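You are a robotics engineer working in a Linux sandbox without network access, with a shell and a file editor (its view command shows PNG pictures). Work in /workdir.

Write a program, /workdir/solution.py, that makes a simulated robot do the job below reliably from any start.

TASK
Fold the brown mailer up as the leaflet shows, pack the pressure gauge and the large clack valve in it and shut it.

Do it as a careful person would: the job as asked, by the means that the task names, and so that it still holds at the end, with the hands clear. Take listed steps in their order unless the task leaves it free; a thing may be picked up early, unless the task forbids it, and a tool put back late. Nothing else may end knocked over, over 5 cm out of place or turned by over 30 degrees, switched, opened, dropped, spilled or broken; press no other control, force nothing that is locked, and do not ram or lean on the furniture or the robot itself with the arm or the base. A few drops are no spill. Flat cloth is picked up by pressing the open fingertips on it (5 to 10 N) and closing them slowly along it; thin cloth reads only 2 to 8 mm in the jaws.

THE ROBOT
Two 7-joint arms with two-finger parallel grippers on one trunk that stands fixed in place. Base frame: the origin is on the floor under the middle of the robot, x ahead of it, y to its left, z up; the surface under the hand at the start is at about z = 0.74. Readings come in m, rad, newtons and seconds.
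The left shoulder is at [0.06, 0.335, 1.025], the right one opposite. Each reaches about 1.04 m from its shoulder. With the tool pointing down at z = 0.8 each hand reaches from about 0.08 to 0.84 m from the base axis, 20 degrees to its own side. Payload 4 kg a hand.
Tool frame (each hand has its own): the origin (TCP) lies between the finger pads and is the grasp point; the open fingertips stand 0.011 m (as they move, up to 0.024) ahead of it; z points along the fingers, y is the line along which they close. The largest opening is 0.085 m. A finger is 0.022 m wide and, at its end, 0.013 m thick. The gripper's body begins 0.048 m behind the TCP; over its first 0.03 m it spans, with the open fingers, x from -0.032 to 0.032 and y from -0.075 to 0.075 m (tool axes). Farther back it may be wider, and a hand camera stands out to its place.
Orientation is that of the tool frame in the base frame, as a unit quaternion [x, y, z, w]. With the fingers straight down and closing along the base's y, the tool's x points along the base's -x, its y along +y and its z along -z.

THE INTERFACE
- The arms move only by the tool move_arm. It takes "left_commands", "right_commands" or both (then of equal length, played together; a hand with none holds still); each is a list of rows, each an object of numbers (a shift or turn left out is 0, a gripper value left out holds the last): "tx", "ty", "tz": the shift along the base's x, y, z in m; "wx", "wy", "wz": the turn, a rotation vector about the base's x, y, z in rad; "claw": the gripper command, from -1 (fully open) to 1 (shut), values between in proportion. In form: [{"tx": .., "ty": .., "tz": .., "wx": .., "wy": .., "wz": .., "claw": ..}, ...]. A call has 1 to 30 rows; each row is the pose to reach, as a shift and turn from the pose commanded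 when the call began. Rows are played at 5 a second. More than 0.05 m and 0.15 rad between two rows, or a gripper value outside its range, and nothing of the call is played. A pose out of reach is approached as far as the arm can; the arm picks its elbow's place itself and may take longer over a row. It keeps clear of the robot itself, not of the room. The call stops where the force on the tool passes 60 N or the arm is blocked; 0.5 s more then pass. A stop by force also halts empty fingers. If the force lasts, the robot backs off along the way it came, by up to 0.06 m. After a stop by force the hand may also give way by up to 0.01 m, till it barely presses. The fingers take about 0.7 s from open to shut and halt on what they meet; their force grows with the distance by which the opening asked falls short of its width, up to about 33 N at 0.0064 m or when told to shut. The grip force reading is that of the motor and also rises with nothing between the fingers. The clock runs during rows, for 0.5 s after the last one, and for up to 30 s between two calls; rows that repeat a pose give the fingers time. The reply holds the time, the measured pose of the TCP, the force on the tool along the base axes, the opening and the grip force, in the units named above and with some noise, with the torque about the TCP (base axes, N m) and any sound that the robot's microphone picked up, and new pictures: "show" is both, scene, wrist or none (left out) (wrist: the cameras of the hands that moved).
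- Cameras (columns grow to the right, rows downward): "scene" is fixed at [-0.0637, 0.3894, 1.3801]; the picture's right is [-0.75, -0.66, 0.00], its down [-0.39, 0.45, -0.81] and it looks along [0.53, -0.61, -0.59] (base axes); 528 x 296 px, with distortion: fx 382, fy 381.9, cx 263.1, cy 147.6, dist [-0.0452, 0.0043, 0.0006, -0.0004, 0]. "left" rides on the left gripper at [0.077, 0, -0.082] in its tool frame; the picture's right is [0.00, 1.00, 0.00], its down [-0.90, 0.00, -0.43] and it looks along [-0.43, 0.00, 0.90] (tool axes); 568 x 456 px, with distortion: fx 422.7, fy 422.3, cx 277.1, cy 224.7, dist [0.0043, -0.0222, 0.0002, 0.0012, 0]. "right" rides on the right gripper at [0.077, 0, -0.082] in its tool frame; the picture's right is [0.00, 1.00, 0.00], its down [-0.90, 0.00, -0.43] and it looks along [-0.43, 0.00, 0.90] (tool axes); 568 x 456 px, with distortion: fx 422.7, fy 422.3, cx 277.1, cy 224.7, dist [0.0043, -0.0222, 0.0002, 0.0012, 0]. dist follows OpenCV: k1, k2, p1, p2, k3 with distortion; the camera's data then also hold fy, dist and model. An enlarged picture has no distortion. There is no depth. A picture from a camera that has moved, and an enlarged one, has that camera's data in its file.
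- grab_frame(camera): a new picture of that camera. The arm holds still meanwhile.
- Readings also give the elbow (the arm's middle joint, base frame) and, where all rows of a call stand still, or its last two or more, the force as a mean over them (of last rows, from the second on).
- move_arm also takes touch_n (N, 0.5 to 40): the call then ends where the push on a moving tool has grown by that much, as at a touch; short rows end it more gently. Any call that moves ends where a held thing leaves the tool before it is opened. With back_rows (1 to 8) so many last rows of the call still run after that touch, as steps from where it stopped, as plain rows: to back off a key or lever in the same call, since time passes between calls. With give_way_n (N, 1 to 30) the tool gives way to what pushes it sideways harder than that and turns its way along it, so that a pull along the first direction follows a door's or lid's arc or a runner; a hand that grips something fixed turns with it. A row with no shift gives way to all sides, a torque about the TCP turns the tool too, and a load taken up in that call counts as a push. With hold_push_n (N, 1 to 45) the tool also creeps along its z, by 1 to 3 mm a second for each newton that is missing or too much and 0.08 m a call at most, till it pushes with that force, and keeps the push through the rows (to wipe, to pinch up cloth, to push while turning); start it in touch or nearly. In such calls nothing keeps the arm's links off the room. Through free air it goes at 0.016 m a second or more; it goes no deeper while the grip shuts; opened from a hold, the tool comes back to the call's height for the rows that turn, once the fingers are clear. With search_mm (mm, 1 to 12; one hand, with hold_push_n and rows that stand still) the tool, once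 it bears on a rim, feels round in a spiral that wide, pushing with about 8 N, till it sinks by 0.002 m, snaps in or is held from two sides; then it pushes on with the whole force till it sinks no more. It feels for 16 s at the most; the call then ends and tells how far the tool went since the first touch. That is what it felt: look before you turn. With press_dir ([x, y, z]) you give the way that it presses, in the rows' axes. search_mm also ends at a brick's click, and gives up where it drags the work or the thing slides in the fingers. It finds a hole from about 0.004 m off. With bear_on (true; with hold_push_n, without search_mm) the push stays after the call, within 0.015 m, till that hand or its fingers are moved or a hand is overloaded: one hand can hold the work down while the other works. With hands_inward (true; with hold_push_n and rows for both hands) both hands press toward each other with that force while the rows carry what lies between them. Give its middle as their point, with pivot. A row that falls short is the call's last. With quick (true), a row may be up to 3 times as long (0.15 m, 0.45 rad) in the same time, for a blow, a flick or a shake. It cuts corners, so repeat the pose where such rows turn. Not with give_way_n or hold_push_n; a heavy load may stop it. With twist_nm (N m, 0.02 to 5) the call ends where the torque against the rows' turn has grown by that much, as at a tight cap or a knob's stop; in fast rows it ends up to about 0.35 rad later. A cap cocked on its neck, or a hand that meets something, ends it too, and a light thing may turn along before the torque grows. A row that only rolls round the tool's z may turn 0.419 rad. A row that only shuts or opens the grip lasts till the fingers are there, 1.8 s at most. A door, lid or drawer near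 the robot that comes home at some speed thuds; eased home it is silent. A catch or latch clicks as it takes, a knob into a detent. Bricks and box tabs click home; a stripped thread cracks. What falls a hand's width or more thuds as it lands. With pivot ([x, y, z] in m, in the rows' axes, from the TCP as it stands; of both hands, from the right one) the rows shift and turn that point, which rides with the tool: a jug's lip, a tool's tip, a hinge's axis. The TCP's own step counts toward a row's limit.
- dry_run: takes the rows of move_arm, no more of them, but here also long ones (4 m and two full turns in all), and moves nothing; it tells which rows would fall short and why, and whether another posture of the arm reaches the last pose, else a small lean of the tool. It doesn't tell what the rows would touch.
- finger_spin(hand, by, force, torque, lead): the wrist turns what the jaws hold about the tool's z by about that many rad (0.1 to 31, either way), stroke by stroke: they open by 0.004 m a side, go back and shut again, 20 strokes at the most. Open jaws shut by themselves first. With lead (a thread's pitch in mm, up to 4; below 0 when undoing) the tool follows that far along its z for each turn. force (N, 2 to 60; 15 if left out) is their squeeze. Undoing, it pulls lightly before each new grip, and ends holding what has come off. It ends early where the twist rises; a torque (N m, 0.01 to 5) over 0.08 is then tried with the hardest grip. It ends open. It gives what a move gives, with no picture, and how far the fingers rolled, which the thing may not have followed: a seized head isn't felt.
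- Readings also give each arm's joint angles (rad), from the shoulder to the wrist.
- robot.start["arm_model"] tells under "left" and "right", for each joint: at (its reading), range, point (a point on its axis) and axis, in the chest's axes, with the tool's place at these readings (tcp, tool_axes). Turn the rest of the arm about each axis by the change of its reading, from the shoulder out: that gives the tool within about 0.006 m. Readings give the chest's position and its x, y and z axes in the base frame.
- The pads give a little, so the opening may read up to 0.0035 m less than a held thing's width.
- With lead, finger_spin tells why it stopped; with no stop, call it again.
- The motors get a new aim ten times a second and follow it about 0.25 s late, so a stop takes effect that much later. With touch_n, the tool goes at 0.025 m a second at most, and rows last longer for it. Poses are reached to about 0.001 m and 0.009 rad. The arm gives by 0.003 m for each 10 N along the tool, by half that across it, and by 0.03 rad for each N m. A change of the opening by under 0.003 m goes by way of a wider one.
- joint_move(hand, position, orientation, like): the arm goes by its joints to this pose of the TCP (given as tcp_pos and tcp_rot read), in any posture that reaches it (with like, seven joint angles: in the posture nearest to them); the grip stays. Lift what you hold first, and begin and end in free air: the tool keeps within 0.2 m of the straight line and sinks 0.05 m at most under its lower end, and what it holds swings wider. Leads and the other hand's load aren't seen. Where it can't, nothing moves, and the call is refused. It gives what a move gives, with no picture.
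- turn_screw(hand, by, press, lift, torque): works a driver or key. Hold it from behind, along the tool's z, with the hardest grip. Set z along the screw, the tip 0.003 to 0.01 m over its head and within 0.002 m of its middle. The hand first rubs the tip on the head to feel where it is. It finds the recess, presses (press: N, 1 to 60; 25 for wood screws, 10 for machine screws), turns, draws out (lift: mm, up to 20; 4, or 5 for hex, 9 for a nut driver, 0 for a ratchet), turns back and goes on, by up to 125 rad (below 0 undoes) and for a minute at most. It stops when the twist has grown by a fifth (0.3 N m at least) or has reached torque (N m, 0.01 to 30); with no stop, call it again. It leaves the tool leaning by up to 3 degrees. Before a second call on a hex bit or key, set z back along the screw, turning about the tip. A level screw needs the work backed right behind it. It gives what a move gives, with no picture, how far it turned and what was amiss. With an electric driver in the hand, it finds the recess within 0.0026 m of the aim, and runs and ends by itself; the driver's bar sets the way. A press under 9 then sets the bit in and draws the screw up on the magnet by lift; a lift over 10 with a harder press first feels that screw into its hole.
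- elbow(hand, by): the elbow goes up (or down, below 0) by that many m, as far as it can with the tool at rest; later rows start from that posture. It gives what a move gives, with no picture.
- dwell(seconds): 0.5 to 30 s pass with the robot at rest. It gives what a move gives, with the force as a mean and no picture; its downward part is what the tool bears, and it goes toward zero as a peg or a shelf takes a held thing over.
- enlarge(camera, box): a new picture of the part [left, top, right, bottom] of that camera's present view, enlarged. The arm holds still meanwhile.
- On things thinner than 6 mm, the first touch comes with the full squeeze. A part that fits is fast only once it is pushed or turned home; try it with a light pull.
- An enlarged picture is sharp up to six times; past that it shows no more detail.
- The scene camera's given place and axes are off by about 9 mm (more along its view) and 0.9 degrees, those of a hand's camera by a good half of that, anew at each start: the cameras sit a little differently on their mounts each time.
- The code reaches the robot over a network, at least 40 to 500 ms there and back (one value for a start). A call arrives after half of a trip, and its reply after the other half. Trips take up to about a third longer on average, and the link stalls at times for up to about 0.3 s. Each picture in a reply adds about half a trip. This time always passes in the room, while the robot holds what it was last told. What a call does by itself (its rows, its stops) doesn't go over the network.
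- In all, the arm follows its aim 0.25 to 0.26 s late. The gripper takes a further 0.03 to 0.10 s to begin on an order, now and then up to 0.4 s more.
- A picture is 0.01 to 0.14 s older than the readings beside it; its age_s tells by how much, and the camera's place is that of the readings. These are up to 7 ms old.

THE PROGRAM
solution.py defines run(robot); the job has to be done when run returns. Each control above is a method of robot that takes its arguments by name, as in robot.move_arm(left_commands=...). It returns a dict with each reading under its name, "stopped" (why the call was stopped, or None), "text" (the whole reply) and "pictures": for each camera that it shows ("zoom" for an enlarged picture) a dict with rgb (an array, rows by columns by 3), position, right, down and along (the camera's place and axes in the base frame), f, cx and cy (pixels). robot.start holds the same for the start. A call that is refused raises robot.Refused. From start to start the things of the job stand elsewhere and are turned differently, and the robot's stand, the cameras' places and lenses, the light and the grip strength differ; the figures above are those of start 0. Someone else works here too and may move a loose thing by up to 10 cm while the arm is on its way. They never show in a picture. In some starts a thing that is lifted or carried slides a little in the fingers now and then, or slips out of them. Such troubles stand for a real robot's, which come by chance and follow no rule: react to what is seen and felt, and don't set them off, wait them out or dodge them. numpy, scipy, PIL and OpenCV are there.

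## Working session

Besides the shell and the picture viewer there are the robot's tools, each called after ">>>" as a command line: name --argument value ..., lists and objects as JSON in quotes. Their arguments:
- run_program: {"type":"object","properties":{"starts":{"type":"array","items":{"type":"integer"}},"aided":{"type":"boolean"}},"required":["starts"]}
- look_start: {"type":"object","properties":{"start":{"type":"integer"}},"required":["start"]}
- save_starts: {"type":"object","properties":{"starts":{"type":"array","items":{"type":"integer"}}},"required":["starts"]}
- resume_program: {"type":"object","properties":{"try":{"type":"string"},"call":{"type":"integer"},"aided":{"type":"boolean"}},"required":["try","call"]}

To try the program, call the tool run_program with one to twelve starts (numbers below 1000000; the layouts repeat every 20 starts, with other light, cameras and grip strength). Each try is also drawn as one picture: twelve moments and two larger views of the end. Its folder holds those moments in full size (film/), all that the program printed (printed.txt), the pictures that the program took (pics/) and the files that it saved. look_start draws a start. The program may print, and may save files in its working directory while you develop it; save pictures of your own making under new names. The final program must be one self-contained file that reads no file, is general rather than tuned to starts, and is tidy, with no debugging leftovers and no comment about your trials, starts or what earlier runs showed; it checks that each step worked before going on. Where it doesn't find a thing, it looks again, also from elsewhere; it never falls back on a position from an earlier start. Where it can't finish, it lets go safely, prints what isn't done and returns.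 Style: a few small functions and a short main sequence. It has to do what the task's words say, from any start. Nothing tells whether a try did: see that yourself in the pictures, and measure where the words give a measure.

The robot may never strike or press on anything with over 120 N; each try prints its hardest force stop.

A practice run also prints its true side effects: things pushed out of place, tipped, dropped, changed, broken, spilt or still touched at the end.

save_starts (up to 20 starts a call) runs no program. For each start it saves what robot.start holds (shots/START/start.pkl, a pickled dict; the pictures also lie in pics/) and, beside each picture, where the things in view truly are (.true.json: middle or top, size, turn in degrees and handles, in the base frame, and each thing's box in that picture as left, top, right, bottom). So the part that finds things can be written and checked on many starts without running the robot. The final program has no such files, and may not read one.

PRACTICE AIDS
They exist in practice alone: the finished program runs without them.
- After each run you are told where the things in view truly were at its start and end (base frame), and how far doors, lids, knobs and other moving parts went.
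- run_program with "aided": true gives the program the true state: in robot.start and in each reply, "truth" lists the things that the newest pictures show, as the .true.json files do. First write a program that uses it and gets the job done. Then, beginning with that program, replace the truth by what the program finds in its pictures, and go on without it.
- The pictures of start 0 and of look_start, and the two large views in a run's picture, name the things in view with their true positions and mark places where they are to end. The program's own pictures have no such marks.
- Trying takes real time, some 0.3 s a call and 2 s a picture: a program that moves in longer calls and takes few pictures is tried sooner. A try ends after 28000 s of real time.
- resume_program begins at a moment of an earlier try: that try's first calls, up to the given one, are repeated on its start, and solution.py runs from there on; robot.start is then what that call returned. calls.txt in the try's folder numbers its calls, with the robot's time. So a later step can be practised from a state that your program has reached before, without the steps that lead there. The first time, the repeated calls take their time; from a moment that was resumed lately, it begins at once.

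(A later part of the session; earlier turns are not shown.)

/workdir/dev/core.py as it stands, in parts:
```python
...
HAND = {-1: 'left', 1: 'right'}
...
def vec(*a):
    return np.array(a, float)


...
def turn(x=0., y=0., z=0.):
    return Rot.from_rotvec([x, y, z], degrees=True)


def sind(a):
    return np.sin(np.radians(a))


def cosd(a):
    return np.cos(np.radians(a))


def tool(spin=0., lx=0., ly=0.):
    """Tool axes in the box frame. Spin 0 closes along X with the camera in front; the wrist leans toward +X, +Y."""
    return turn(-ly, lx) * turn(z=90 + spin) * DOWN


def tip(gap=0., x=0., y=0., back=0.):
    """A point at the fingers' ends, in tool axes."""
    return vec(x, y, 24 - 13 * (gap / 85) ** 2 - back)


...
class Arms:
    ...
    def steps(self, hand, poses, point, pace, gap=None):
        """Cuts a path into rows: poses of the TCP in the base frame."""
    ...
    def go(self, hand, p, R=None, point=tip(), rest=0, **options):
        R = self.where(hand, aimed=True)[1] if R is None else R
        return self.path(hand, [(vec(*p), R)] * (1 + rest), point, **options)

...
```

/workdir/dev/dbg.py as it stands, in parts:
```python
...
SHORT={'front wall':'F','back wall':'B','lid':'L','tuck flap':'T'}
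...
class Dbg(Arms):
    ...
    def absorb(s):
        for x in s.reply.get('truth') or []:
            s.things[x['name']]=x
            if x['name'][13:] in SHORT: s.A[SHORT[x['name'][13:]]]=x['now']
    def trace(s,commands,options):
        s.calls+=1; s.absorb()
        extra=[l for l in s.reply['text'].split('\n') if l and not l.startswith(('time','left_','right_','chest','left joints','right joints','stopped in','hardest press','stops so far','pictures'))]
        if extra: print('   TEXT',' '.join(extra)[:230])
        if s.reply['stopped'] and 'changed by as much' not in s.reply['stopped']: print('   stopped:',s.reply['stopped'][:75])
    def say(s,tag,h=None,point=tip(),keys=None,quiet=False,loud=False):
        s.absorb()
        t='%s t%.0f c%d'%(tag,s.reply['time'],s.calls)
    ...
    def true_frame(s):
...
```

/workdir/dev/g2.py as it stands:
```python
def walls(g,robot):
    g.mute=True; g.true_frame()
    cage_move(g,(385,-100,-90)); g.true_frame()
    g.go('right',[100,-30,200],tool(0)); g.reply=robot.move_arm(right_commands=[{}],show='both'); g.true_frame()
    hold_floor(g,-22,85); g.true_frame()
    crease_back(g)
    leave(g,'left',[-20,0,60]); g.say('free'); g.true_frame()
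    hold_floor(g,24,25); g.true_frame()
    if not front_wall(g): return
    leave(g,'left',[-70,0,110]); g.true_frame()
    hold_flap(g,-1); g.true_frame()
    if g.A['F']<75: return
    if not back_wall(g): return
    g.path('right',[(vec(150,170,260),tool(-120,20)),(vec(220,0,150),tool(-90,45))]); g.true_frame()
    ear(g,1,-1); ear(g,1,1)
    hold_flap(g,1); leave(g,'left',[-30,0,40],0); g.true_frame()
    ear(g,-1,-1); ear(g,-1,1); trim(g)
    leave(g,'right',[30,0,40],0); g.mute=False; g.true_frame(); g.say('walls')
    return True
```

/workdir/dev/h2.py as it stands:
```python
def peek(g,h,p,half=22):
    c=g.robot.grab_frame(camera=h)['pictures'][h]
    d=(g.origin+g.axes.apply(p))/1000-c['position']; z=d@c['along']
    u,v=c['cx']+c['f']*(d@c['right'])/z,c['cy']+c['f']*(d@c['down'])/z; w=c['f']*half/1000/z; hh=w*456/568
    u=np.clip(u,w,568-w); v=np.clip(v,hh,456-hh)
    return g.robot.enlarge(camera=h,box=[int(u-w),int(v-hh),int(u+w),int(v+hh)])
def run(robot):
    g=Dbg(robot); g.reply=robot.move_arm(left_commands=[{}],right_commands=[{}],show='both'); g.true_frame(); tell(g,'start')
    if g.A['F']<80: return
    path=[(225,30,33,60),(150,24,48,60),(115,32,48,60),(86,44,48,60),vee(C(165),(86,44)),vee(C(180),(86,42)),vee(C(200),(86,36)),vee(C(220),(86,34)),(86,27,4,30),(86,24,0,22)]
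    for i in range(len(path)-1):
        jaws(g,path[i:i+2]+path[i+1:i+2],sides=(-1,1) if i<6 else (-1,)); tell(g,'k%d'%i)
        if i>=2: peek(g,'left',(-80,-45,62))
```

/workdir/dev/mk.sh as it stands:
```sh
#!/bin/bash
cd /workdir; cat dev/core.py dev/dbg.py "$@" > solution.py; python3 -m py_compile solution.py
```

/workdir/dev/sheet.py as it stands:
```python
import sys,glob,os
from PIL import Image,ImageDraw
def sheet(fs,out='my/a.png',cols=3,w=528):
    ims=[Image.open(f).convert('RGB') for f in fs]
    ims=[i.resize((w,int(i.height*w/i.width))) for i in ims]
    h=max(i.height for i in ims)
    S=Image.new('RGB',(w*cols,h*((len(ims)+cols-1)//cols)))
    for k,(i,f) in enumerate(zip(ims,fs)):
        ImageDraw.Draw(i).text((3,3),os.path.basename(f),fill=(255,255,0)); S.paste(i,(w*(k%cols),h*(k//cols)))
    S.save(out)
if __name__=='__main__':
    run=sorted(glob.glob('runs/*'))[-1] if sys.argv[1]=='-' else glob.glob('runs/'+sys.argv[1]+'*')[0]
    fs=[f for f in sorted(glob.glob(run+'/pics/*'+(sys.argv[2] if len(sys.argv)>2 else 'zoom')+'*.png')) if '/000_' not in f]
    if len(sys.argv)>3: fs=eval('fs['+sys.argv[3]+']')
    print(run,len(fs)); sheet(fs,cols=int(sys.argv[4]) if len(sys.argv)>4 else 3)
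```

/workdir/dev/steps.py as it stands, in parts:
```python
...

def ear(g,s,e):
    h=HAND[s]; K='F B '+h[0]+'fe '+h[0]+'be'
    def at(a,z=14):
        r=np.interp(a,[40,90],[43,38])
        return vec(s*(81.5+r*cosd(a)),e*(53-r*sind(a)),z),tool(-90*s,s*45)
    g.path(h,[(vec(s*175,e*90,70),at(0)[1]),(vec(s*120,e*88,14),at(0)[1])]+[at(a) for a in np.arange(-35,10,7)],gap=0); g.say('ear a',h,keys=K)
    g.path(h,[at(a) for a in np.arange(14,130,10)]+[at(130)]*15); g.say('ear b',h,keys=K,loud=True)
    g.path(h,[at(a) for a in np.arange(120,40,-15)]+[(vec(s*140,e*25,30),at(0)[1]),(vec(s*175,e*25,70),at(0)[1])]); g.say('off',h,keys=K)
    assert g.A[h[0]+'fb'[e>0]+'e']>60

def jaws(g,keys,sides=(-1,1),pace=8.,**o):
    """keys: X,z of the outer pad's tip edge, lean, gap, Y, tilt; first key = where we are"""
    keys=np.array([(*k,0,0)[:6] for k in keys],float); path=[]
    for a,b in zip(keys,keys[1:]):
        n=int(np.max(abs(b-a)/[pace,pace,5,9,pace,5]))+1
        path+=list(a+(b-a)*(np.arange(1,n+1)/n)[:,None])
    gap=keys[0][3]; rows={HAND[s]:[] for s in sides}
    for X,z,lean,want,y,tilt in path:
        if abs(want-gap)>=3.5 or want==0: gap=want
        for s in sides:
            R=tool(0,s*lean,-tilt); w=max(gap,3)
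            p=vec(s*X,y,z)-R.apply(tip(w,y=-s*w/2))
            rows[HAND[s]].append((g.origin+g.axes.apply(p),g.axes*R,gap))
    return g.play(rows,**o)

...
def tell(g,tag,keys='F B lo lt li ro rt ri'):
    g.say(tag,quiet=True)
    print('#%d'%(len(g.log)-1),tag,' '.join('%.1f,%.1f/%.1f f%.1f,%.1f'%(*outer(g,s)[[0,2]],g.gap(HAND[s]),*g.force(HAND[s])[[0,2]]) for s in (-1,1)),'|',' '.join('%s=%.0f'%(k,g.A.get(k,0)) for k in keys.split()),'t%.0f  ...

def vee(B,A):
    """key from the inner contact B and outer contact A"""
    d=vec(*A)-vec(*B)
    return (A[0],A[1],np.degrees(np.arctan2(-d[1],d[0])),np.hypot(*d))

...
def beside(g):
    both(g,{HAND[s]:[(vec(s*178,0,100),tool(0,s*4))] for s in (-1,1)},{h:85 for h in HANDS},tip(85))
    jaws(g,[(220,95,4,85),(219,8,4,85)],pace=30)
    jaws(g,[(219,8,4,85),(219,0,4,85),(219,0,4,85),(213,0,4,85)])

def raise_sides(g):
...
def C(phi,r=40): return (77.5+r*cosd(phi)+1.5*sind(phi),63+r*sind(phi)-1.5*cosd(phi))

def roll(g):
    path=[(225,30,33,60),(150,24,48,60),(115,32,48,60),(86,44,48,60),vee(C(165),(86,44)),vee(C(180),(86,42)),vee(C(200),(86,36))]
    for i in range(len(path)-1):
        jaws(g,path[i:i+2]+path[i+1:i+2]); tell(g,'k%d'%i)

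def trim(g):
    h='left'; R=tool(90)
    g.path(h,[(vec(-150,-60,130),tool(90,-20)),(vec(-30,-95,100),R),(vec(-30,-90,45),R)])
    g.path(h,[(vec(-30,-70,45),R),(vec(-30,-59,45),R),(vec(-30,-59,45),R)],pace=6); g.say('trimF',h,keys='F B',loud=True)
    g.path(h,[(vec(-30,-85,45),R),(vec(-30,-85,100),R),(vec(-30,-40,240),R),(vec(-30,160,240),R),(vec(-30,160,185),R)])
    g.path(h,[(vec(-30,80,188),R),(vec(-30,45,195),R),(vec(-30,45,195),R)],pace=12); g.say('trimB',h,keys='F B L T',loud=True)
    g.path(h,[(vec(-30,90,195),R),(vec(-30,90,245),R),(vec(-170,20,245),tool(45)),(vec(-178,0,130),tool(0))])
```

>>> resume_program --try "052_start10" --call 92 --aided true

```text
start 10: the program crashed; ended at 234 s after 1 calls; force stops 0; side effects: none; picture: runs/053_start10/film.png
truly, at the start (base frame, m): brown mailer middle [0.492, -0.15, 0.741], turned -96.0 degrees; pressure gauge middle [0.338, 0.173, 0.748], turned 37.0 degrees; brown mailer inside top [0.496, -0.151, 0.743], turned -96.0 degrees; large clack valve middle [0.559, 0.204, 0.749], turned -147.0 degrees; brown mailer back wall middle [0.574, -0.158, 0.741], turned to -0.0 degrees (shut 90.0, open 0.0); whistle bowl middle [0.577, 0.395, 0.799], turned -90.0 degrees; brown mailer right outer wall middle [0.481, -0.264, 0.741], turned to -0.0 degrees (shut 90.0, open 0.0); brown mailer right back ear middle [0.562, -0.26, 0.741], turned to 0.0 degrees (shut 90.0, open 0.0); whistle disc middle [0.509, 0.393, 0.758], turned -90.0 degrees; brown mailer front wall middle [0.411, -0.142, 0.741], turned to 0.0 degrees (shut 90.0, open 0.0); brown mailer right wall top middle [0.478, -0.298, 0.741], turned to -0.0 degrees (shut 90.0, open 0.0); brown mailer right front ear middle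 [0.402, -0.244, 0.741], turned to -0.0 degrees (shut 90.0, open 0.0); brown mailer right inner wall middle [0.474, -0.33, 0.741], turned to -0.0 degrees (shut 90.0, open 0.0); brown mailer left inner wall middle [0.51, 0.03, 0.741], turned to -0.0 degrees (shut 90.0, open 0.0); brown mailer lid middle [0.654, -0.166, 0.741], turned to -0.0 degrees (shut 90.0, open 0.0); brown mailer right lid wing middle [0.645, -0.26, 0.741], turned to 0.0 degrees (shut 90.0, open 0.0)
truly, at the end (base frame, m): brown mailer middle [0.415, -0.113, 0.741], turned -91.0 degrees; pressure gauge middle [0.338, 0.173, 0.748], turned 37.0 degrees; brown mailer inside top [0.419, -0.113, 0.743], turned -91.0 degrees; large clack valve middle [0.559, 0.204, 0.749], turned -147.0 degrees; brown mailer right inner wall middle [0.412, -0.261, 0.804], turned to 17.4 degrees (shut 90.0, open 0.0); brown mailer left inner wall middle [0.418, 0.029, 0.81], turned to 5.4 degrees (shut 90.0, open 0.0); brown mailer left wall top middle [0.418, 0.023, 0.778], turned to 42.3 degrees (shut 90.0, open 0.0); brown mailer right wall top middle [0.412, -0.252, 0.773], turned to 30.7 degrees (shut 90.0, open 0.0); brown mailer left outer wall middle [0.418, -0.003, 0.758], turned to 32.4 degrees (shut 90.0, open 0.0); brown mailer right outer wall middle [0.413, -0.223, 0.756], turned to 27.6 degrees (shut 90.0, open 0.0); brown mailer left front ear middle [0.379, -0.028, 0.776], turned to 79.9 degrees (shut 90.0, open 0.0); brown mailer left back ear middle [0.45, -0.03, 0.773], turned to 81.2 degrees (shut 90.0, open 0.0); brown mailer right front ear middle [0.375, -0.196, 0.775], turned to 77.9 degrees (shut 90.0, open 0.0); brown mailer right back ear middle [0.446, -0.196, 0.773], turned to 82.0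 degrees (shut 90.0, open 0.0); brown mailer left lid wing middle [0.481, -0.02, 0.852], turned to 0.4 degrees (shut 90.0, open 0.0); brown mailer right lid wing middle [0.476, -0.208, 0.852], turned to 0.3 degrees (shut 90.0, open 0.0)
truly, parts that move: brown mailer back wall turns from 90 (shut) to 0 (open) degrees: -0 at the start, -0 to 147.7 on the way, 86.9 at the end; brown mailer right outer wall turns from 90 (shut) to 0 (open) degrees: -0 at the start, -0.1 to 58.9 on the way, 27.6 at the end; brown mailer right back ear turns from 90 (shut) to 0 (open) degrees: 0 at the start, -27.3 to 146.1 on the way, 82 at the end; brown mailer front wall turns from 90 (shut) to 0 (open) degrees: 0 at the start, -0.1 to 148.1 on the way, 88.2 at the end; brown mailer right wall top turns from 90 (shut) to 0 (open) degrees: -0 at the start, -1 to 61 on the way, 30.7 at the end; brown mailer right front ear turns from 90 (shut) to 0 (open) degrees: -0 at the start, -32.4 to 142.3 on the way, 77.9 at the end; brown mailer right inner wall turns from 90 (shut) to 0 (open) degrees: -0 at the start, -0 to 27.8 on the way, 17.4 at the end; brown mailer left inner wall turns from 90 (shut) to 0 (open) degrees: -0 at the start, -0.8 to 20.3 on the way, 5.4 at the end
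   frame 415.0 -112.7 -91.2 n3
#0 start -220.2,28.9/60.4 f1.1,0.2 226.0,24.3/60.7 f-0.6,-1.3 | F=0 B=0 lo=32 lt=42 li=5 ro=28 rt=31 ri=17 t234 box 0,0,-0/0
Traceback (most recent call last):
  File "solution.py", line 373, in run
    if g.A['F']<80: return
       ~~~^^^^^
KeyError: 'F'
```

```bash
cd /workdir; sed -i "/if g.A\['F'\]<80: return/d" dev/h2.py; dev/mk.sh dev/steps.py dev/h2.py
```

```text
(no output)
```

>>> resume_program --try "052_start10" --call 92 --aided true

```text
start 10: the program ran to its end; ended at 252 s after 24 calls; force stops 0; side effects: mailer right side is still touched; mailer right inner is still touched; mailer left side is still touched; mailer left inner is still touched; picture: runs/054_start10/film.png
truly, at the start (base frame, m): brown mailer middle [0.492, -0.15, 0.741], turned -96.0 degrees; pressure gauge middle [0.338, 0.173, 0.748], turned 37.0 degrees; brown mailer inside top [0.496, -0.151, 0.743], turned -96.0 degrees; large clack valve middle [0.559, 0.204, 0.749], turned -147.0 degrees; brown mailer back wall middle [0.574, -0.158, 0.741], turned to -0.0 degrees (shut 90.0, open 0.0); whistle bowl middle [0.577, 0.395, 0.799], turned -90.0 degrees; brown mailer right outer wall middle [0.481, -0.264, 0.741], turned to -0.0 degrees (shut 90.0, open 0.0); brown mailer right back ear middle [0.562, -0.26, 0.741], turned to 0.0 degrees (shut 90.0, open 0.0); whistle disc middle [0.509, 0.393, 0.758], turned -90.0 degrees; brown mailer front wall middle [0.411, -0.142, 0.741], turned to 0.0 degrees (shut 90.0, open 0.0); brown mailer right wall top middle [0.478, -0.298, 0.741], turned to -0.0 degrees (shut 90.0, open 0.0); brown mailer right front ear middle [0.402, -0.244, 0.741], turned to -0.0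 degrees (shut 90.0, open 0.0); brown mailer right inner wall middle [0.474, -0.33, 0.741], turned to -0.0 degrees (shut 90.0, open 0.0); brown mailer left inner wall middle [0.51, 0.03, 0.741], turned to -0.0 degrees (shut 90.0, open 0.0); brown mailer lid middle [0.654, -0.166, 0.741], turned to -0.0 degrees (shut 90.0, open 0.0); brown mailer right lid wing middle [0.645, -0.26, 0.741], turned to 0.0 degrees (shut 90.0, open 0.0)
truly, at the end (base frame, m): brown mailer middle [0.416, -0.114, 0.741], turned -91.0 degrees; pressure gauge middle [0.338, 0.173, 0.748], turned 37.0 degrees; brown mailer inside top [0.42, -0.114, 0.743], turned -91.0 degrees; brown mailer right wall top middle [0.414, -0.194, 0.804], turned to 67.9 degrees (shut 90.0, open 0.0); brown mailer left inner wall middle [0.418, -0.046, 0.778], turned to 101.3 degrees (shut 90.0, open 0.0); brown mailer left wall top middle [0.418, -0.032, 0.804], turned to 58.3 degrees (shut 90.0, open 0.0); brown mailer right inner wall middle [0.415, -0.164, 0.795], turned to 43.3 degrees (shut 90.0, open 0.0); brown mailer left outer wall middle [0.418, -0.03, 0.772], turned to 89.0 degrees (shut 90.0, open 0.0); brown mailer right outer wall middle [0.414, -0.197, 0.772], turned to 89.3 degrees (shut 90.0, open 0.0); brown mailer left back ear middle [0.452, -0.034, 0.774], turned to 89.2 degrees (shut 90.0, open 0.0); brown mailer left front ear middle [0.381, -0.033, 0.775], turned to 89.1 degrees (shut 90.0, open 0.0); brown mailer right front ear middle [0.377, -0.191, 0.775], turned to 94.5 degrees (shut 90.0, open 0.0); brown mailer right back ear middle [0.448, -0.195, 0.774], turned to 89.3 degrees (shut 90.0, open 0.0); brown mailer right lid wing middle [0.481, -0.21, 0.851], turned to 0.3 degrees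 (shut 90.0, open 0.0); brown mailer front wall middle [0.357, -0.112, 0.771], turned to 75.0 degrees (shut 90.0, open 0.0); brown mailer back wall middle [0.472, -0.115, 0.772], turned to 81.0 degrees (shut 90.0, open 0.0)
truly, parts that move: brown mailer back wall turns from 90 (shut) to 0 (open) degrees: -0 at the start, -0 to 81 on the way, 81 at the end; brown mailer right outer wall turns from 90 (shut) to 0 (open) degrees: -0 at the start, -0 to 90.3 on the way, 89.3 at the end; brown mailer right back ear turns from 90 (shut) to 0 (open) degrees: 0 at the start, 0 to 89.8 on the way, 89.3 at the end; brown mailer front wall turns from 90 (shut) to 0 (open) degrees: 0 at the start, 0 to 75 on the way, 75 at the end; brown mailer right wall top turns from 90 (shut) to 0 (open) degrees: -0 at the start, -0 to 68.1 on the way, 67.9 at the end; brown mailer right front ear turns from 90 (shut) to 0 (open) degrees: -0 at the start, -0 to 95.7 on the way, 94.5 at the end; brown mailer right inner wall turns from 90 (shut) to 0 (open) degrees: -0 at the start, -0 to 45.6 on the way, 43.3 at the end; brown mailer left inner wall turns from 90 (shut) to 0 (open) degrees: -0 at the start, -0 to 101.3 on the way, 101.3 at the end
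   frame 415.0 -112.7 -91.2 n3
#0 start -220.2,28.9/60.4 f1.1,0.2 226.0,24.3/60.7 f-0.6,-1.3 | F=0 B=0 lo=32 lt=42 li=5 ro=28 rt=31 ri=17 t234 box 0,0,-0/0
#1 k0 -150.5,23.9/60.4 f-1.3,0.4 150.4,24.1/60.7 f1.2,1.2 | F=0 B=0 lo=56 lt=68 li=10 ro=49 rt=53 ri=27 t237 box -4,-0,-0/-1
#2 k1 -115.8,31.5/60.4 f-0.9,-0.1 115.6,31.7/60.7 f1.7,0.8 | F=0 B=0 lo=79 lt=66 li=10 ro=74 rt=51 ri=27 t239 box -4,-0,-0/-1
#3 k2 -87.0,43.3/60.7 f-1.1,-0.2 87.3,43.7/61.2 f1.5,0.3 | F=0 B=0 lo=85 lt=58 li=9 ro=89 rt=42 ri=23 t240 box 1,0,1/0
#4 k3 -86.7,43.5/57.0 f0.0,1.1 86.0,44.5/56.4 f-0.2,2.3 | F=0 B=0 lo=87 lt=70 li=12 ro=90 rt=52 ri=28 t243 box 1,1,-0/0
#5 k4 -86.9,41.9/57.0 f0.0,2.1 85.7,42.2/55.9 f0.2,1.1 | F=0 B=0 lo=86 lt=76 li=18 ro=90 rt=59 ri=33 t245 box 1,1,-0/0
   stopped: stopped in row 3 (left hand): the held thing left the tool; the commanded p
#6 k5 -85.8,36.8/48.7 f0.5,2.2 85.3,37.0/48.6 f-0.3,1.7 | F=0 B=0 lo=88 lt=70 li=42 ro=90 rt=66 ri=46 t246 box 0,1,-0/0
#7 k6 -86.2,33.7/43.0 f1.3,1.9 85.4,37.1/48.6 f0.4,1.4 | F=0 B=0 lo=88 lt=68 li=63 ro=90 rt=66 ri=45 t248 box 0,1,-0/0
   stopped: stopped in row 3 (left hand): the held thing left the tool; the commanded p
#8 k7 -86.1,28.4/31.2 f-0.8,-0.9 85.1,37.1/48.3 f-0.4,1.5 | F=0 B=81 lo=88 lt=63 li=86 ro=89 rt=68 ri=44 t250 box -1,1,1/0
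#9 k8 -84.3,28.0/23.3 f-1.3,5.7 86.0,37.1/49.0 f1.3,0.6 | F=0 B=81 lo=89 lt=59 li=100 ro=89 rt=68 ri=43 t252 box 1,1,-0/0
```

```bash
cd /workdir; python3 dev/sheet.py - zoom : 4
```

```text
runs/054_start10 7
```

View /workdir/my/a.png

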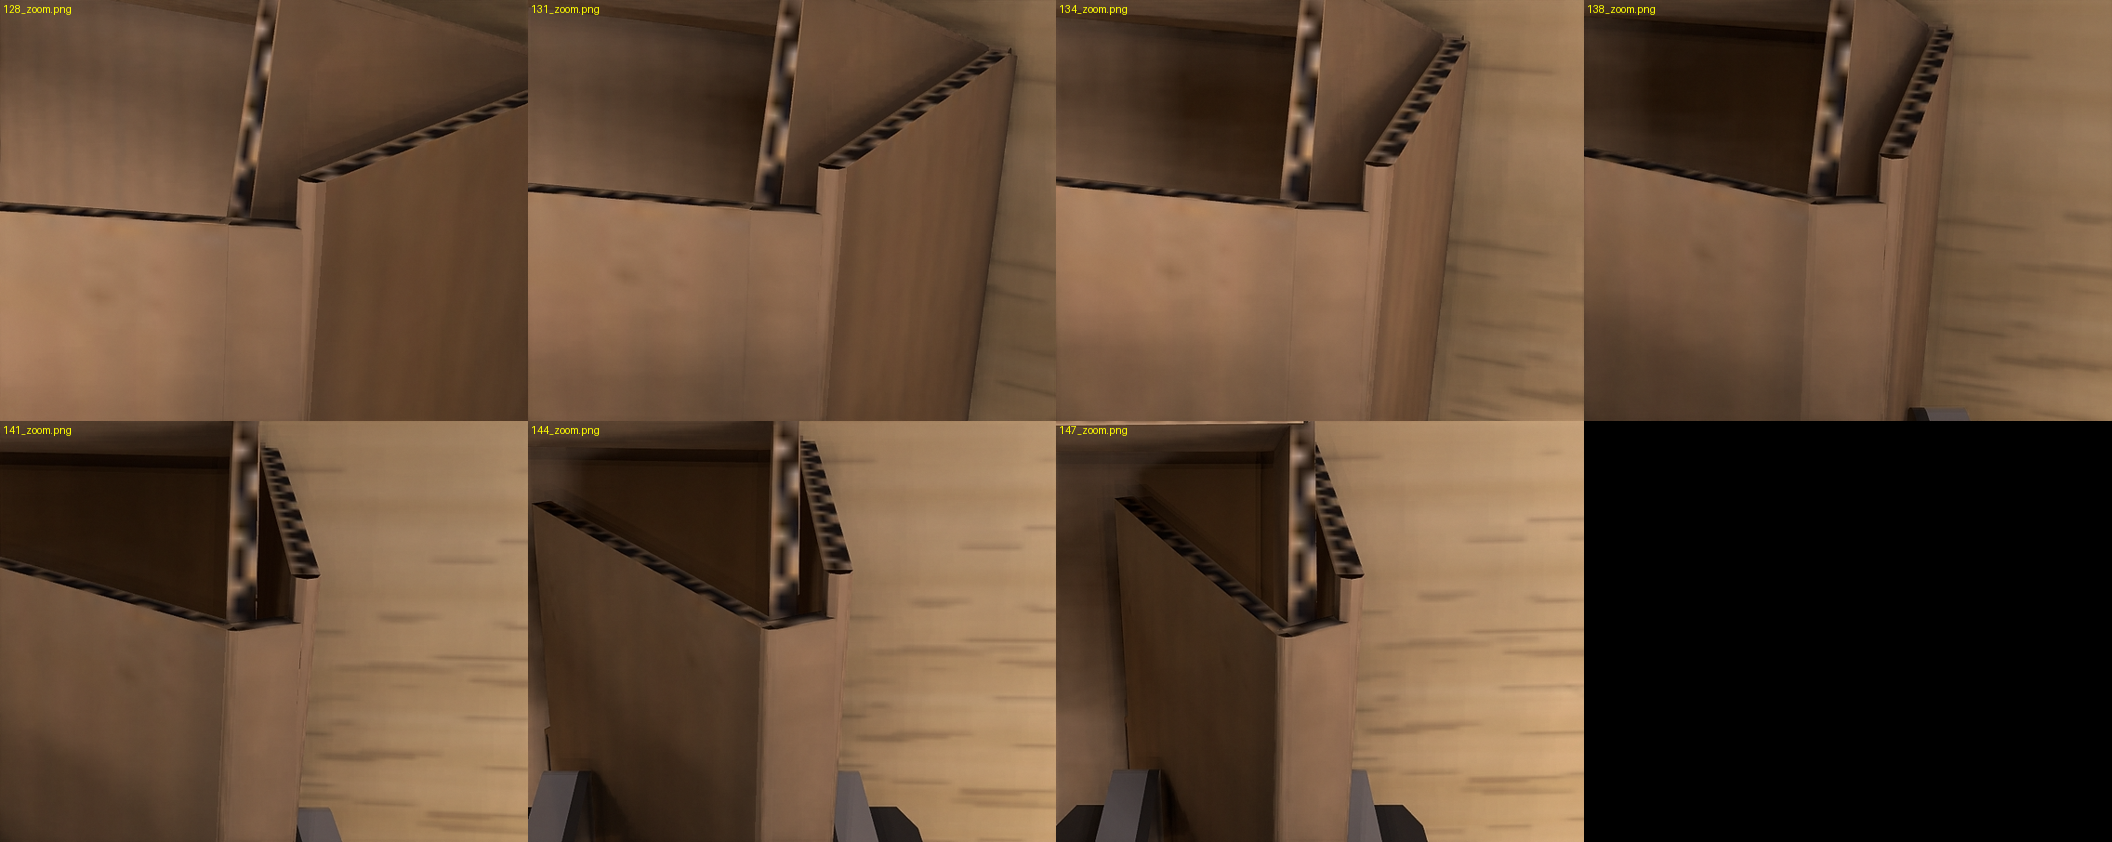

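```bash
cd /workdir
python3 - <<'E'
s=open('dev/dbg.py').read()
s=s.replace("""s.A[SHORT[x['name'][13:]]]=x['now']
""","""s.A[SHORT[x['name'][13:]]]=x['now']
        T={SHORT.get(x['name'][13:],x['name']):x for x in s.reply.get('truth') or []}
        for w,e in (('F','fe'),('B','be')):
            E=[T[k+e] for k in 'lr' if k+e in T]
            if w not in T and E and s.A.get(w,90)>50:
                c=1000*vec(*s.things['brown mailer']['centre']); r=turn(z=-s.things['brown mailer']['yaw'])
                s.A[w]=np.degrees(np.arccos(np.clip((np.mean([abs(r.apply(1000*vec(*x['pivot'])-c)[1]) for x in E])-51.5)/31.25,-1,1)))
""")
open('dev/dbg.py','w').write(s)
s=open('dev/steps.py').read()
i=s.index('def trim')
s=s[:i]+'''def trim(g):
    h='right'; R=tool(0); X=35
    g.path(h,[(vec(190,-90,130),tool(0,10)),(vec(X,-98,110),R),(vec(X,-95,45),R)],gap=0)
    g.path(h,[(vec(X,-75,45),R),(vec(X,-63,45),R),(vec(X,-63,45),R)],pace=6); g.say('trimF',h,keys='F B',loud=True)
    g.path(h,[(vec(X,-90,45),R),(vec(X,-90,100),R),(vec(X,-40,240),R),(vec(X,160,240),R),(vec(X,160,185),R)])
    g.path(h,[(vec(X,90,188),R),(vec(X,53,195),R),(vec(X,53,195),R)],pace=12); g.say('trimB',h,keys='F B L T',loud=True)
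    g.path(h,[(vec(X,95,195),R),(vec(X,95,245),R),(vec(200,0,245),R),(vec(230,-8,130),tool(0,15))])

def sure(g,keys,sides,**o):
    for k in range(3):
        if jaws(g,keys,sides=sides,**o): return True
        keys=keys[-1:]*3
'''
open('dev/steps.py','w').write(s)
E
cat > dev/h2.py <<'E'
def peek(g,h,p,half=22):
    c=g.robot.grab_frame(camera=h)['pictures'][h]
    d=(g.origin+g.axes.apply(p))/1000-c['position']; z=d@c['along']
    u,v=c['cx']+c['f']*(d@c['right'])/z,c['cy']+c['f']*(d@c['down'])/z; w=c['f']*half/1000/z; hh=w*456/568
    u=np.clip(u,w,568-w); v=np.clip(v,hh,456-hh)
    return g.robot.enlarge(camera=h,box=[int(u-w),int(v-hh),int(u+w),int(v+hh)])
def run(robot):
    g=Dbg(robot); g.reply=robot.move_arm(left_commands=[{}],right_commands=[{}],show='both'); g.true_frame(); tell(g,'start')
    Y=lambda P:[(*p,-8) for p in P]
    up=Y([(225,30,33,60),(150,24,48,60),(115,32,48,60),(85,44,48,60)])
    jaws(g,up+up[-1:]); tell(g,'up')
    sure(g,up[::-1],(1,),pace=15); tell(g,'right off')
    trim(g); tell(g,'trimmed')
    path=Y([(85,44,48,60),vee(C(165),(85,44)),vee(C(180),(85,42)),vee(C(200),(85,36)),vee(C(220),(85,34)),(85,27,4,30),(85,24,0,22),(85,24,0,16),(85,24,0,9)])
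    for i in range(len(path)-1):
        sure(g,path[i:i+2]+path[i+1:i+2],(-1,)); tell(g,'k%d'%i,'F B lo lt li')
        if i in (1,3,5,7): peek(g,'left',(-80,-45,62))
    sure(g,Y([(85,24,0,9),(90,24,0,24),(90,24,0,24),(90,24,0,24)]),(-1,)); tell(g,'open','F B lo lt li')
E
dev/mk.sh dev/steps.py dev/h2.py
```

```text
(no output)
```

>>> resume_program --try "052_start10" --call 92 --aided true

```text
start 10: the program ran to its end; ended at 274 s after 28 calls; force stops 0; side effects: none; picture: runs/055_start10/film.png
truly, at the start (base frame, m): brown mailer middle [0.492, -0.15, 0.741], turned -96.0 degrees; pressure gauge middle [0.338, 0.173, 0.748], turned 37.0 degrees; brown mailer inside top [0.496, -0.151, 0.743], turned -96.0 degrees; large clack valve middle [0.559, 0.204, 0.749], turned -147.0 degrees; brown mailer back wall middle [0.574, -0.158, 0.741], turned to -0.0 degrees (shut 90.0, open 0.0); whistle bowl middle [0.577, 0.395, 0.799], turned -90.0 degrees; brown mailer right outer wall middle [0.481, -0.264, 0.741], turned to -0.0 degrees (shut 90.0, open 0.0); brown mailer right back ear middle [0.562, -0.26, 0.741], turned to 0.0 degrees (shut 90.0, open 0.0); whistle disc middle [0.509, 0.393, 0.758], turned -90.0 degrees; brown mailer front wall middle [0.411, -0.142, 0.741], turned to 0.0 degrees (shut 90.0, open 0.0); brown mailer right wall top middle [0.478, -0.298, 0.741], turned to -0.0 degrees (shut 90.0, open 0.0); brown mailer right front ear middle [0.402, -0.244, 0.741], turned to -0.0 degrees (shut 90.0, open 0.0); brown mailer right inner wall middle [0.474, -0.33, 0.741], turned to -0.0 degrees (shut 90.0, open 0.0); brown mailer left inner wall middle [0.51, 0.03, 0.741], turned to -0.0 degrees (shut 90.0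, open 0.0); brown mailer lid middle [0.654, -0.166, 0.741], turned to -0.0 degrees (shut 90.0, open 0.0); brown mailer right lid wing middle [0.645, -0.26, 0.741], turned to 0.0 degrees (shut 90.0, open 0.0)
truly, at the end (base frame, m): brown mailer middle [0.419, -0.111, 0.741], turned -91.0 degrees; brown mailer inside top [0.423, -0.111, 0.743], turned -91.0 degrees; brown mailer left inner wall middle [0.42, -0.035, 0.775], turned to 109.0 degrees (shut 90.0, open 0.0); brown mailer left outer wall middle [0.42, -0.028, 0.772], turned to 89.8 degrees (shut 90.0, open 0.0); brown mailer left wall top middle [0.42, -0.031, 0.804], turned to 69.6 degrees (shut 90.0, open 0.0); brown mailer left front ear middle [0.391, -0.031, 0.771], turned to 89.5 degrees (shut 90.0, open 0.0); brown mailer front wall middle [0.367, -0.11, 0.772], turned to 89.0 degrees (shut 90.0, open 0.0); brown mailer back wall middle [0.472, -0.113, 0.772], turned to 86.2 degrees (shut 90.0, open 0.0); brown mailer lid middle [0.477, -0.113, 0.852], turned to 0.9 degrees (shut 90.0, open 0.0); brown mailer right inner wall middle [0.416, -0.248, 0.814], turned to 17.1 degrees (shut 90.0, open 0.0); brown mailer right wall top middle [0.416, -0.245, 0.782], turned to 31.9 degrees (shut 90.0, open 0.0); brown mailer right front ear middle [0.387, -0.193, 0.771], turned to 83.3 degrees (shut 90.0, open 0.0); brown mailer right lid wing middle [0.474, -0.207, 0.852], turned to 0.3 degrees (shut 90.0, open 0.0); brown mailer right back ear middle [0.448, -0.195, 0.772], turned to 81.7 degrees (shut 90.0, open 0.0); brown mailer right outer wall middle [0.416, -0.219, 0.76], turned to 37.0 degrees (shut 90.0, open 0.0); green t-shirt middle [0.507, -0.559, 0.773]
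truly, parts that move: brown mailer back wall turns from 90 (shut) to 0 (open) degrees: -0 at the start, -0 to 91.1 on the way, 86.2 at the end; brown mailer right outer wall turns from 90 (shut) to 0 (open) degrees: -0 at the start, -0 to 89.5 on the way, 37 at the end; brown mailer right back ear turns from 90 (shut) to 0 (open) degrees: 0 at the start, 0 to 89.3 on the way, 81.7 at the end; brown mailer front wall turns from 90 (shut) to 0 (open) degrees: 0 at the start, 0 to 89.1 on the way, 89 at the end; brown mailer right wall top turns from 90 (shut) to 0 (open) degrees: -0 at the start, -0 to 41.3 on the way, 31.9 at the end; brown mailer right front ear turns from 90 (shut) to 0 (open) degrees: -0 at the start, -0 to 89.4 on the way, 83.3 at the end; brown mailer right inner wall turns from 90 (shut) to 0 (open) degrees: -0 at the start, -0 to 22.9 on the way, 17.1 at the end; brown mailer left inner wall turns from 90 (shut) to 0 (open) degrees: -0 at the start, -0 to 110.3 on the way, 109 at the end
   frame 415.0 -112.7 -91.2 n3
#0 start -220.2,28.9/60.4 f1.1,0.2 226.0,24.3/60.7 f-0.6,-1.3 | F=74 B=84 lo=32 lt=42 li=5 ro=28 rt=31 ri=17 t234 box 0,0,-0/0
#1 up -86.1,44.0/60.6 f-1.4,-1.3 85.4,43.6/60.7 f1.1,0.7 | F=76 B=80 lo=88 lt=55 li=9 ro=90 rt=41 ri=23 t239 box 0,0,2/0
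#2 right off -85.8,44.0/60.6 f0.4,0.6 225.3,30.0/60.7 f-0.2,-0.4 | F=74 B=81 lo=82 lt=60 li=9 ro=40 rt=32 ri=17 t242 box 6,1,-0/0
#3 trimF t247 c4 r 35,-64,45.0 f 0.1,-0.3,-0.7 | B=81 F=86 box 11,4,-0/2/0
#4 trimB t253 c6 r 35,52,194.3 f -0.5,-0.5,0.1 | B=91 F=86 L=3 T=1 box 17,-1,1/-2/0
#5 trimmed -85.9,44.1/60.6 f-0.7,0.1 229.5,129.8/0.0 f0.1,0.4 | F=86 B=88 lo=69 lt=68 li=10 ro=40 rt=32 ri=17 t256 box 18,-1,-0/-2
#6 k0 -85.8,43.7/55.8 f-0.4,1.3 229.7,129.9/0.0 f-0.6,0.4 | F=86 B=87 lo=67 lt=84 li=14 t258 box 20,-1,-0/-2
#7 k1 -85.8,42.5/55.8 f-0.6,1.6 229.6,129.9/0.0 f-0.4,1.0 | F=86 B=87 lo=68 lt=92 li=15 t259 box 20,-1,-0/-1
#8 k2 -81.2,42.3/50.1 f3.4,12.4 229.7,130.0/0.0 f0.6,1.0 | F=86 B=87 lo=72 lt=52 li=66 t261 box 20,-1,-0/-1
   stopped: stopped in row 4 (left hand): the held thing left the tool; the commanded p
   stopped: stopped in row 2 (left hand): the held thing left the tool; the commanded p
   stopped: stopped in row 2 (left hand): the held thing left the tool; the commanded p
#9 k3 -76.0,47.6/41.3 f-1.4,3.6 229.5,129.9/0.0 f0.4,0.5 | F=88 B=87 lo=83 lt=40 li=81 t265 box 15,1,-0/-1
   stopped: stopped in row 3 (left hand): the held thing left the tool; the commanded p
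#10 k4 -85.1,27.1/30.7 f-0.7,0.3 229.5,129.9/0.0 f0.9,0.1 | F=89 B=86 lo=88 lt=61 li=92 t269 box -1,3,3/0
#11 k5 -84.4,24.1/20.9 f-0.9,-0.6 229.5,129.9/0.0 f0.4,-0.5 | F=89 B=86 lo=89 lt=66 li=99 t270 box 1,3,1/0
#12 k6 -84.8,23.8/15.5 f0.2,0.6 229.5,129.9/0.0 f-1.1,0.2 | F=89 B=86 lo=89 lt=70 li=102 t271 box 0,4,1/0
#13 k7 -85.6,24.3/9.0 f-0.2,-0.2 229.4,129.9/0.0 f-0.7,0.5 | F=89 B=86 lo=90 lt=70 li=110 t272 box -1,3,1/0
#14 open -90.7,24.0/23.5 f0.3,0.1 229.5,129.9/0.0 f-0.3,0.7 | F=89 B=86 lo=90 lt=70 li=109 t274 box -2,4,-0/0
```

```bash
cd /workdir
python3 - <<'E'
from PIL import Image
im=Image.open('runs/055_start10/film.png'); print(im.size); im.crop((0,600,1280,1000)).save('my/a.png')
E
grep -n -i "sound\|click\|heard" -r runs/05*/printed.txt runs/055*/calls.txt | head; tail -5 runs/055*/calls.txt
```

```text
(1280, 1000)
116 271.3 s move_arm
117 272.4 s move_arm
118 272.6 s grab_frame
119 272.8 s enlarge
120 274.4 s move_arm
```

View /workdir/my/a.png

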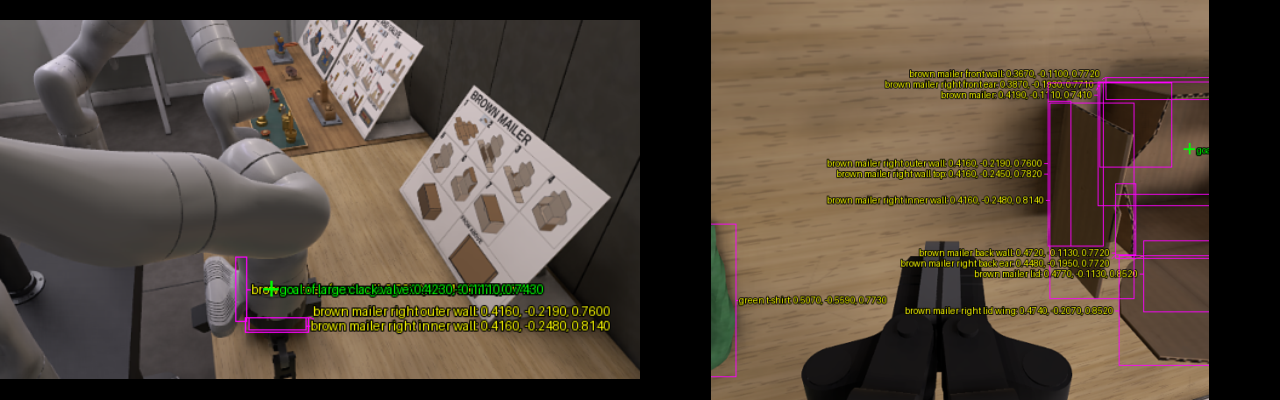

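```bash
cd /workdir; python3 - <<'E'
s=open('dev/steps.py').read()
i=s.index('def ear('); j=s.index('def jaws')
s=s[:i]+'''def ear(g,s,e):
    h=HAND[s]; K='F B '+h[0]+'fe '+h[0]+'be'
    def at(a):
        r=np.interp(a,[40,90],[43,38])
        return vec(s*(80+r*cosd(a)),e*(53-r*sind(a)),np.interp(a,[100,140],[14,15.5])),tool(-90*s,s*np.interp(a,[100,140],[45,55]))
    g.path(h,[(vec(s*175,e*90,70),at(0)[1]),(vec(s*120,e*88,14),at(0)[1])]+[at(a) for a in np.arange(-35,10,7)],gap=0); g.say('ear a',h,keys=K)
    g.path(h,[at(a) for a in np.linspace(14,143,14)]+[at(143)]*15); g.say('ear b',h,keys=K,loud=True)
    g.path(h,[at(a) for a in np.arange(130,40,-15)]+[(vec(s*140,e*25,30),at(0)[1])]); g.say('off',h,keys=K)
    if e<0: g.go(h,(s*175,e*25,70))
    assert g.A[h[0]+'fb'[e>0]+'e']>60

def ears(g,s):
    h=HAND[s]; R=tool(-90*s,45*s); P=tip(24); K='F B '+h[0]+'fe '+h[0]+'be'
    ear(g,s,-1); ear(g,s,1)
    g.path(h,[(vec(s*135,0,20),R)]*2,P,gap=24)
    g.path(h,[(vec(s*84,0,15),R)]*2,P,pace=10); g.say('ear trim',h,P,keys=K,loud=True)
    g.path(h,[(vec(s*110,0,18),R),(vec(s*165,0,70),R)],P,pace=12); g.say('off',h,P,keys=K,loud=True)

'''+s[j:]
i=s.index('def trim'); j=s.index('def sure')
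s=s[:i]+'''def trim(g):
    h='left'; R=tool(0); X=-35
    g.path(h,[(vec(-150,-70,130),tool(45,-20)),(vec(X,-98,110),R),(vec(X,-95,45),R)],gap=0)
    g.path(h,[(vec(X,-75,45),R),(vec(X,-62,45),R),(vec(X,-62,45),R)],pace=6); g.say('trimF',h,keys='F B',loud=True)
    g.path(h,[(vec(X,-90,45),R),(vec(X,-90,100),R),(vec(X,-40,240),R),(vec(X,160,240),R),(vec(X,160,185),R)])
    g.path(h,[(vec(X,90,188),R),(vec(X,53,195),R),(vec(X,53,195),R)],pace=12); g.say('trimB',h,keys='F B L T',loud=True)
    g.path(h,[(vec(X,95,195),R),(vec(X,95,245),R),(vec(-170,20,245),R),(vec(-178,0,130),R)])

'''+s[j:]
s=s[:s.index('def roll')]+s[s.index('def trim'):]
s+='''
def roll(g):
    Y=lambda P:[(*p,-8) for p in P]
    up=Y([(225,30,33,60),(150,24,48,60),(115,32,48,60),(85,44,48,60)])
    jaws(g,up+up[-1:]); tell(g,'up')
    path=Y([(85,44,48,60),vee(C(165),(85,44)),vee(C(180),(85,42)),vee(C(200),(85,36))])
    for i in range(len(path)-1):
        sure(g,path[i:i+2]+path[i+1:i+2],(-1,1)); tell(g,'k%d'%i)
    path=Y([vee(C(200),(85,36)),vee(C(220),(85,34)),(85,27,4,30),(85,24,0,22),(85,24,0,16),(85,24,0,9)])
    for s in (-1,1):
        k=HAND[s][0]; K='F B %so %st %si'%(k,k,k)
        for i in range(len(path)-1):
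            sure(g,path[i:i+2]+path[i+1:i+2],(s,)); tell(g,'in%d'%i,K)
        print({k:v for k,v in g.reply.items() if not k.startswith(('left_','right_','chest')) and k not in ('truth','text','pictures')})
        sure(g,Y([(85,24,0,9),(90,24,0,22),(90,24,0,22),(90,24,0,22)]),(s,)); tell(g,'open',K)
        if g.A[k+'t']+g.A[k+'i']<172: return
        if s<0: sure(g,Y([(90,24,0,22),(90,80,0,22),(170,110,20,22)]),(s,),pace=20)
    return True
'''
open('dev/steps.py','w').write(s)
s=open('dev/g2.py').read()
s=s.replace("ear(g,-1,-1); ear(g,-1,1);","ears(g,-1);").replace("ear(g,1,-1); ear(g,1,1)","ears(g,1)")
open('dev/g2.py','w').write(s)
E
cat > dev/g3.py <<'E'
def run(robot):
    g=Dbg(robot)
    if not walls(g,robot): return
    beside(g); raise_sides(g); roll(g)
E
dev/mk.sh dev/steps.py dev/g2.py dev/g3.py
```

```text
(no output)
```

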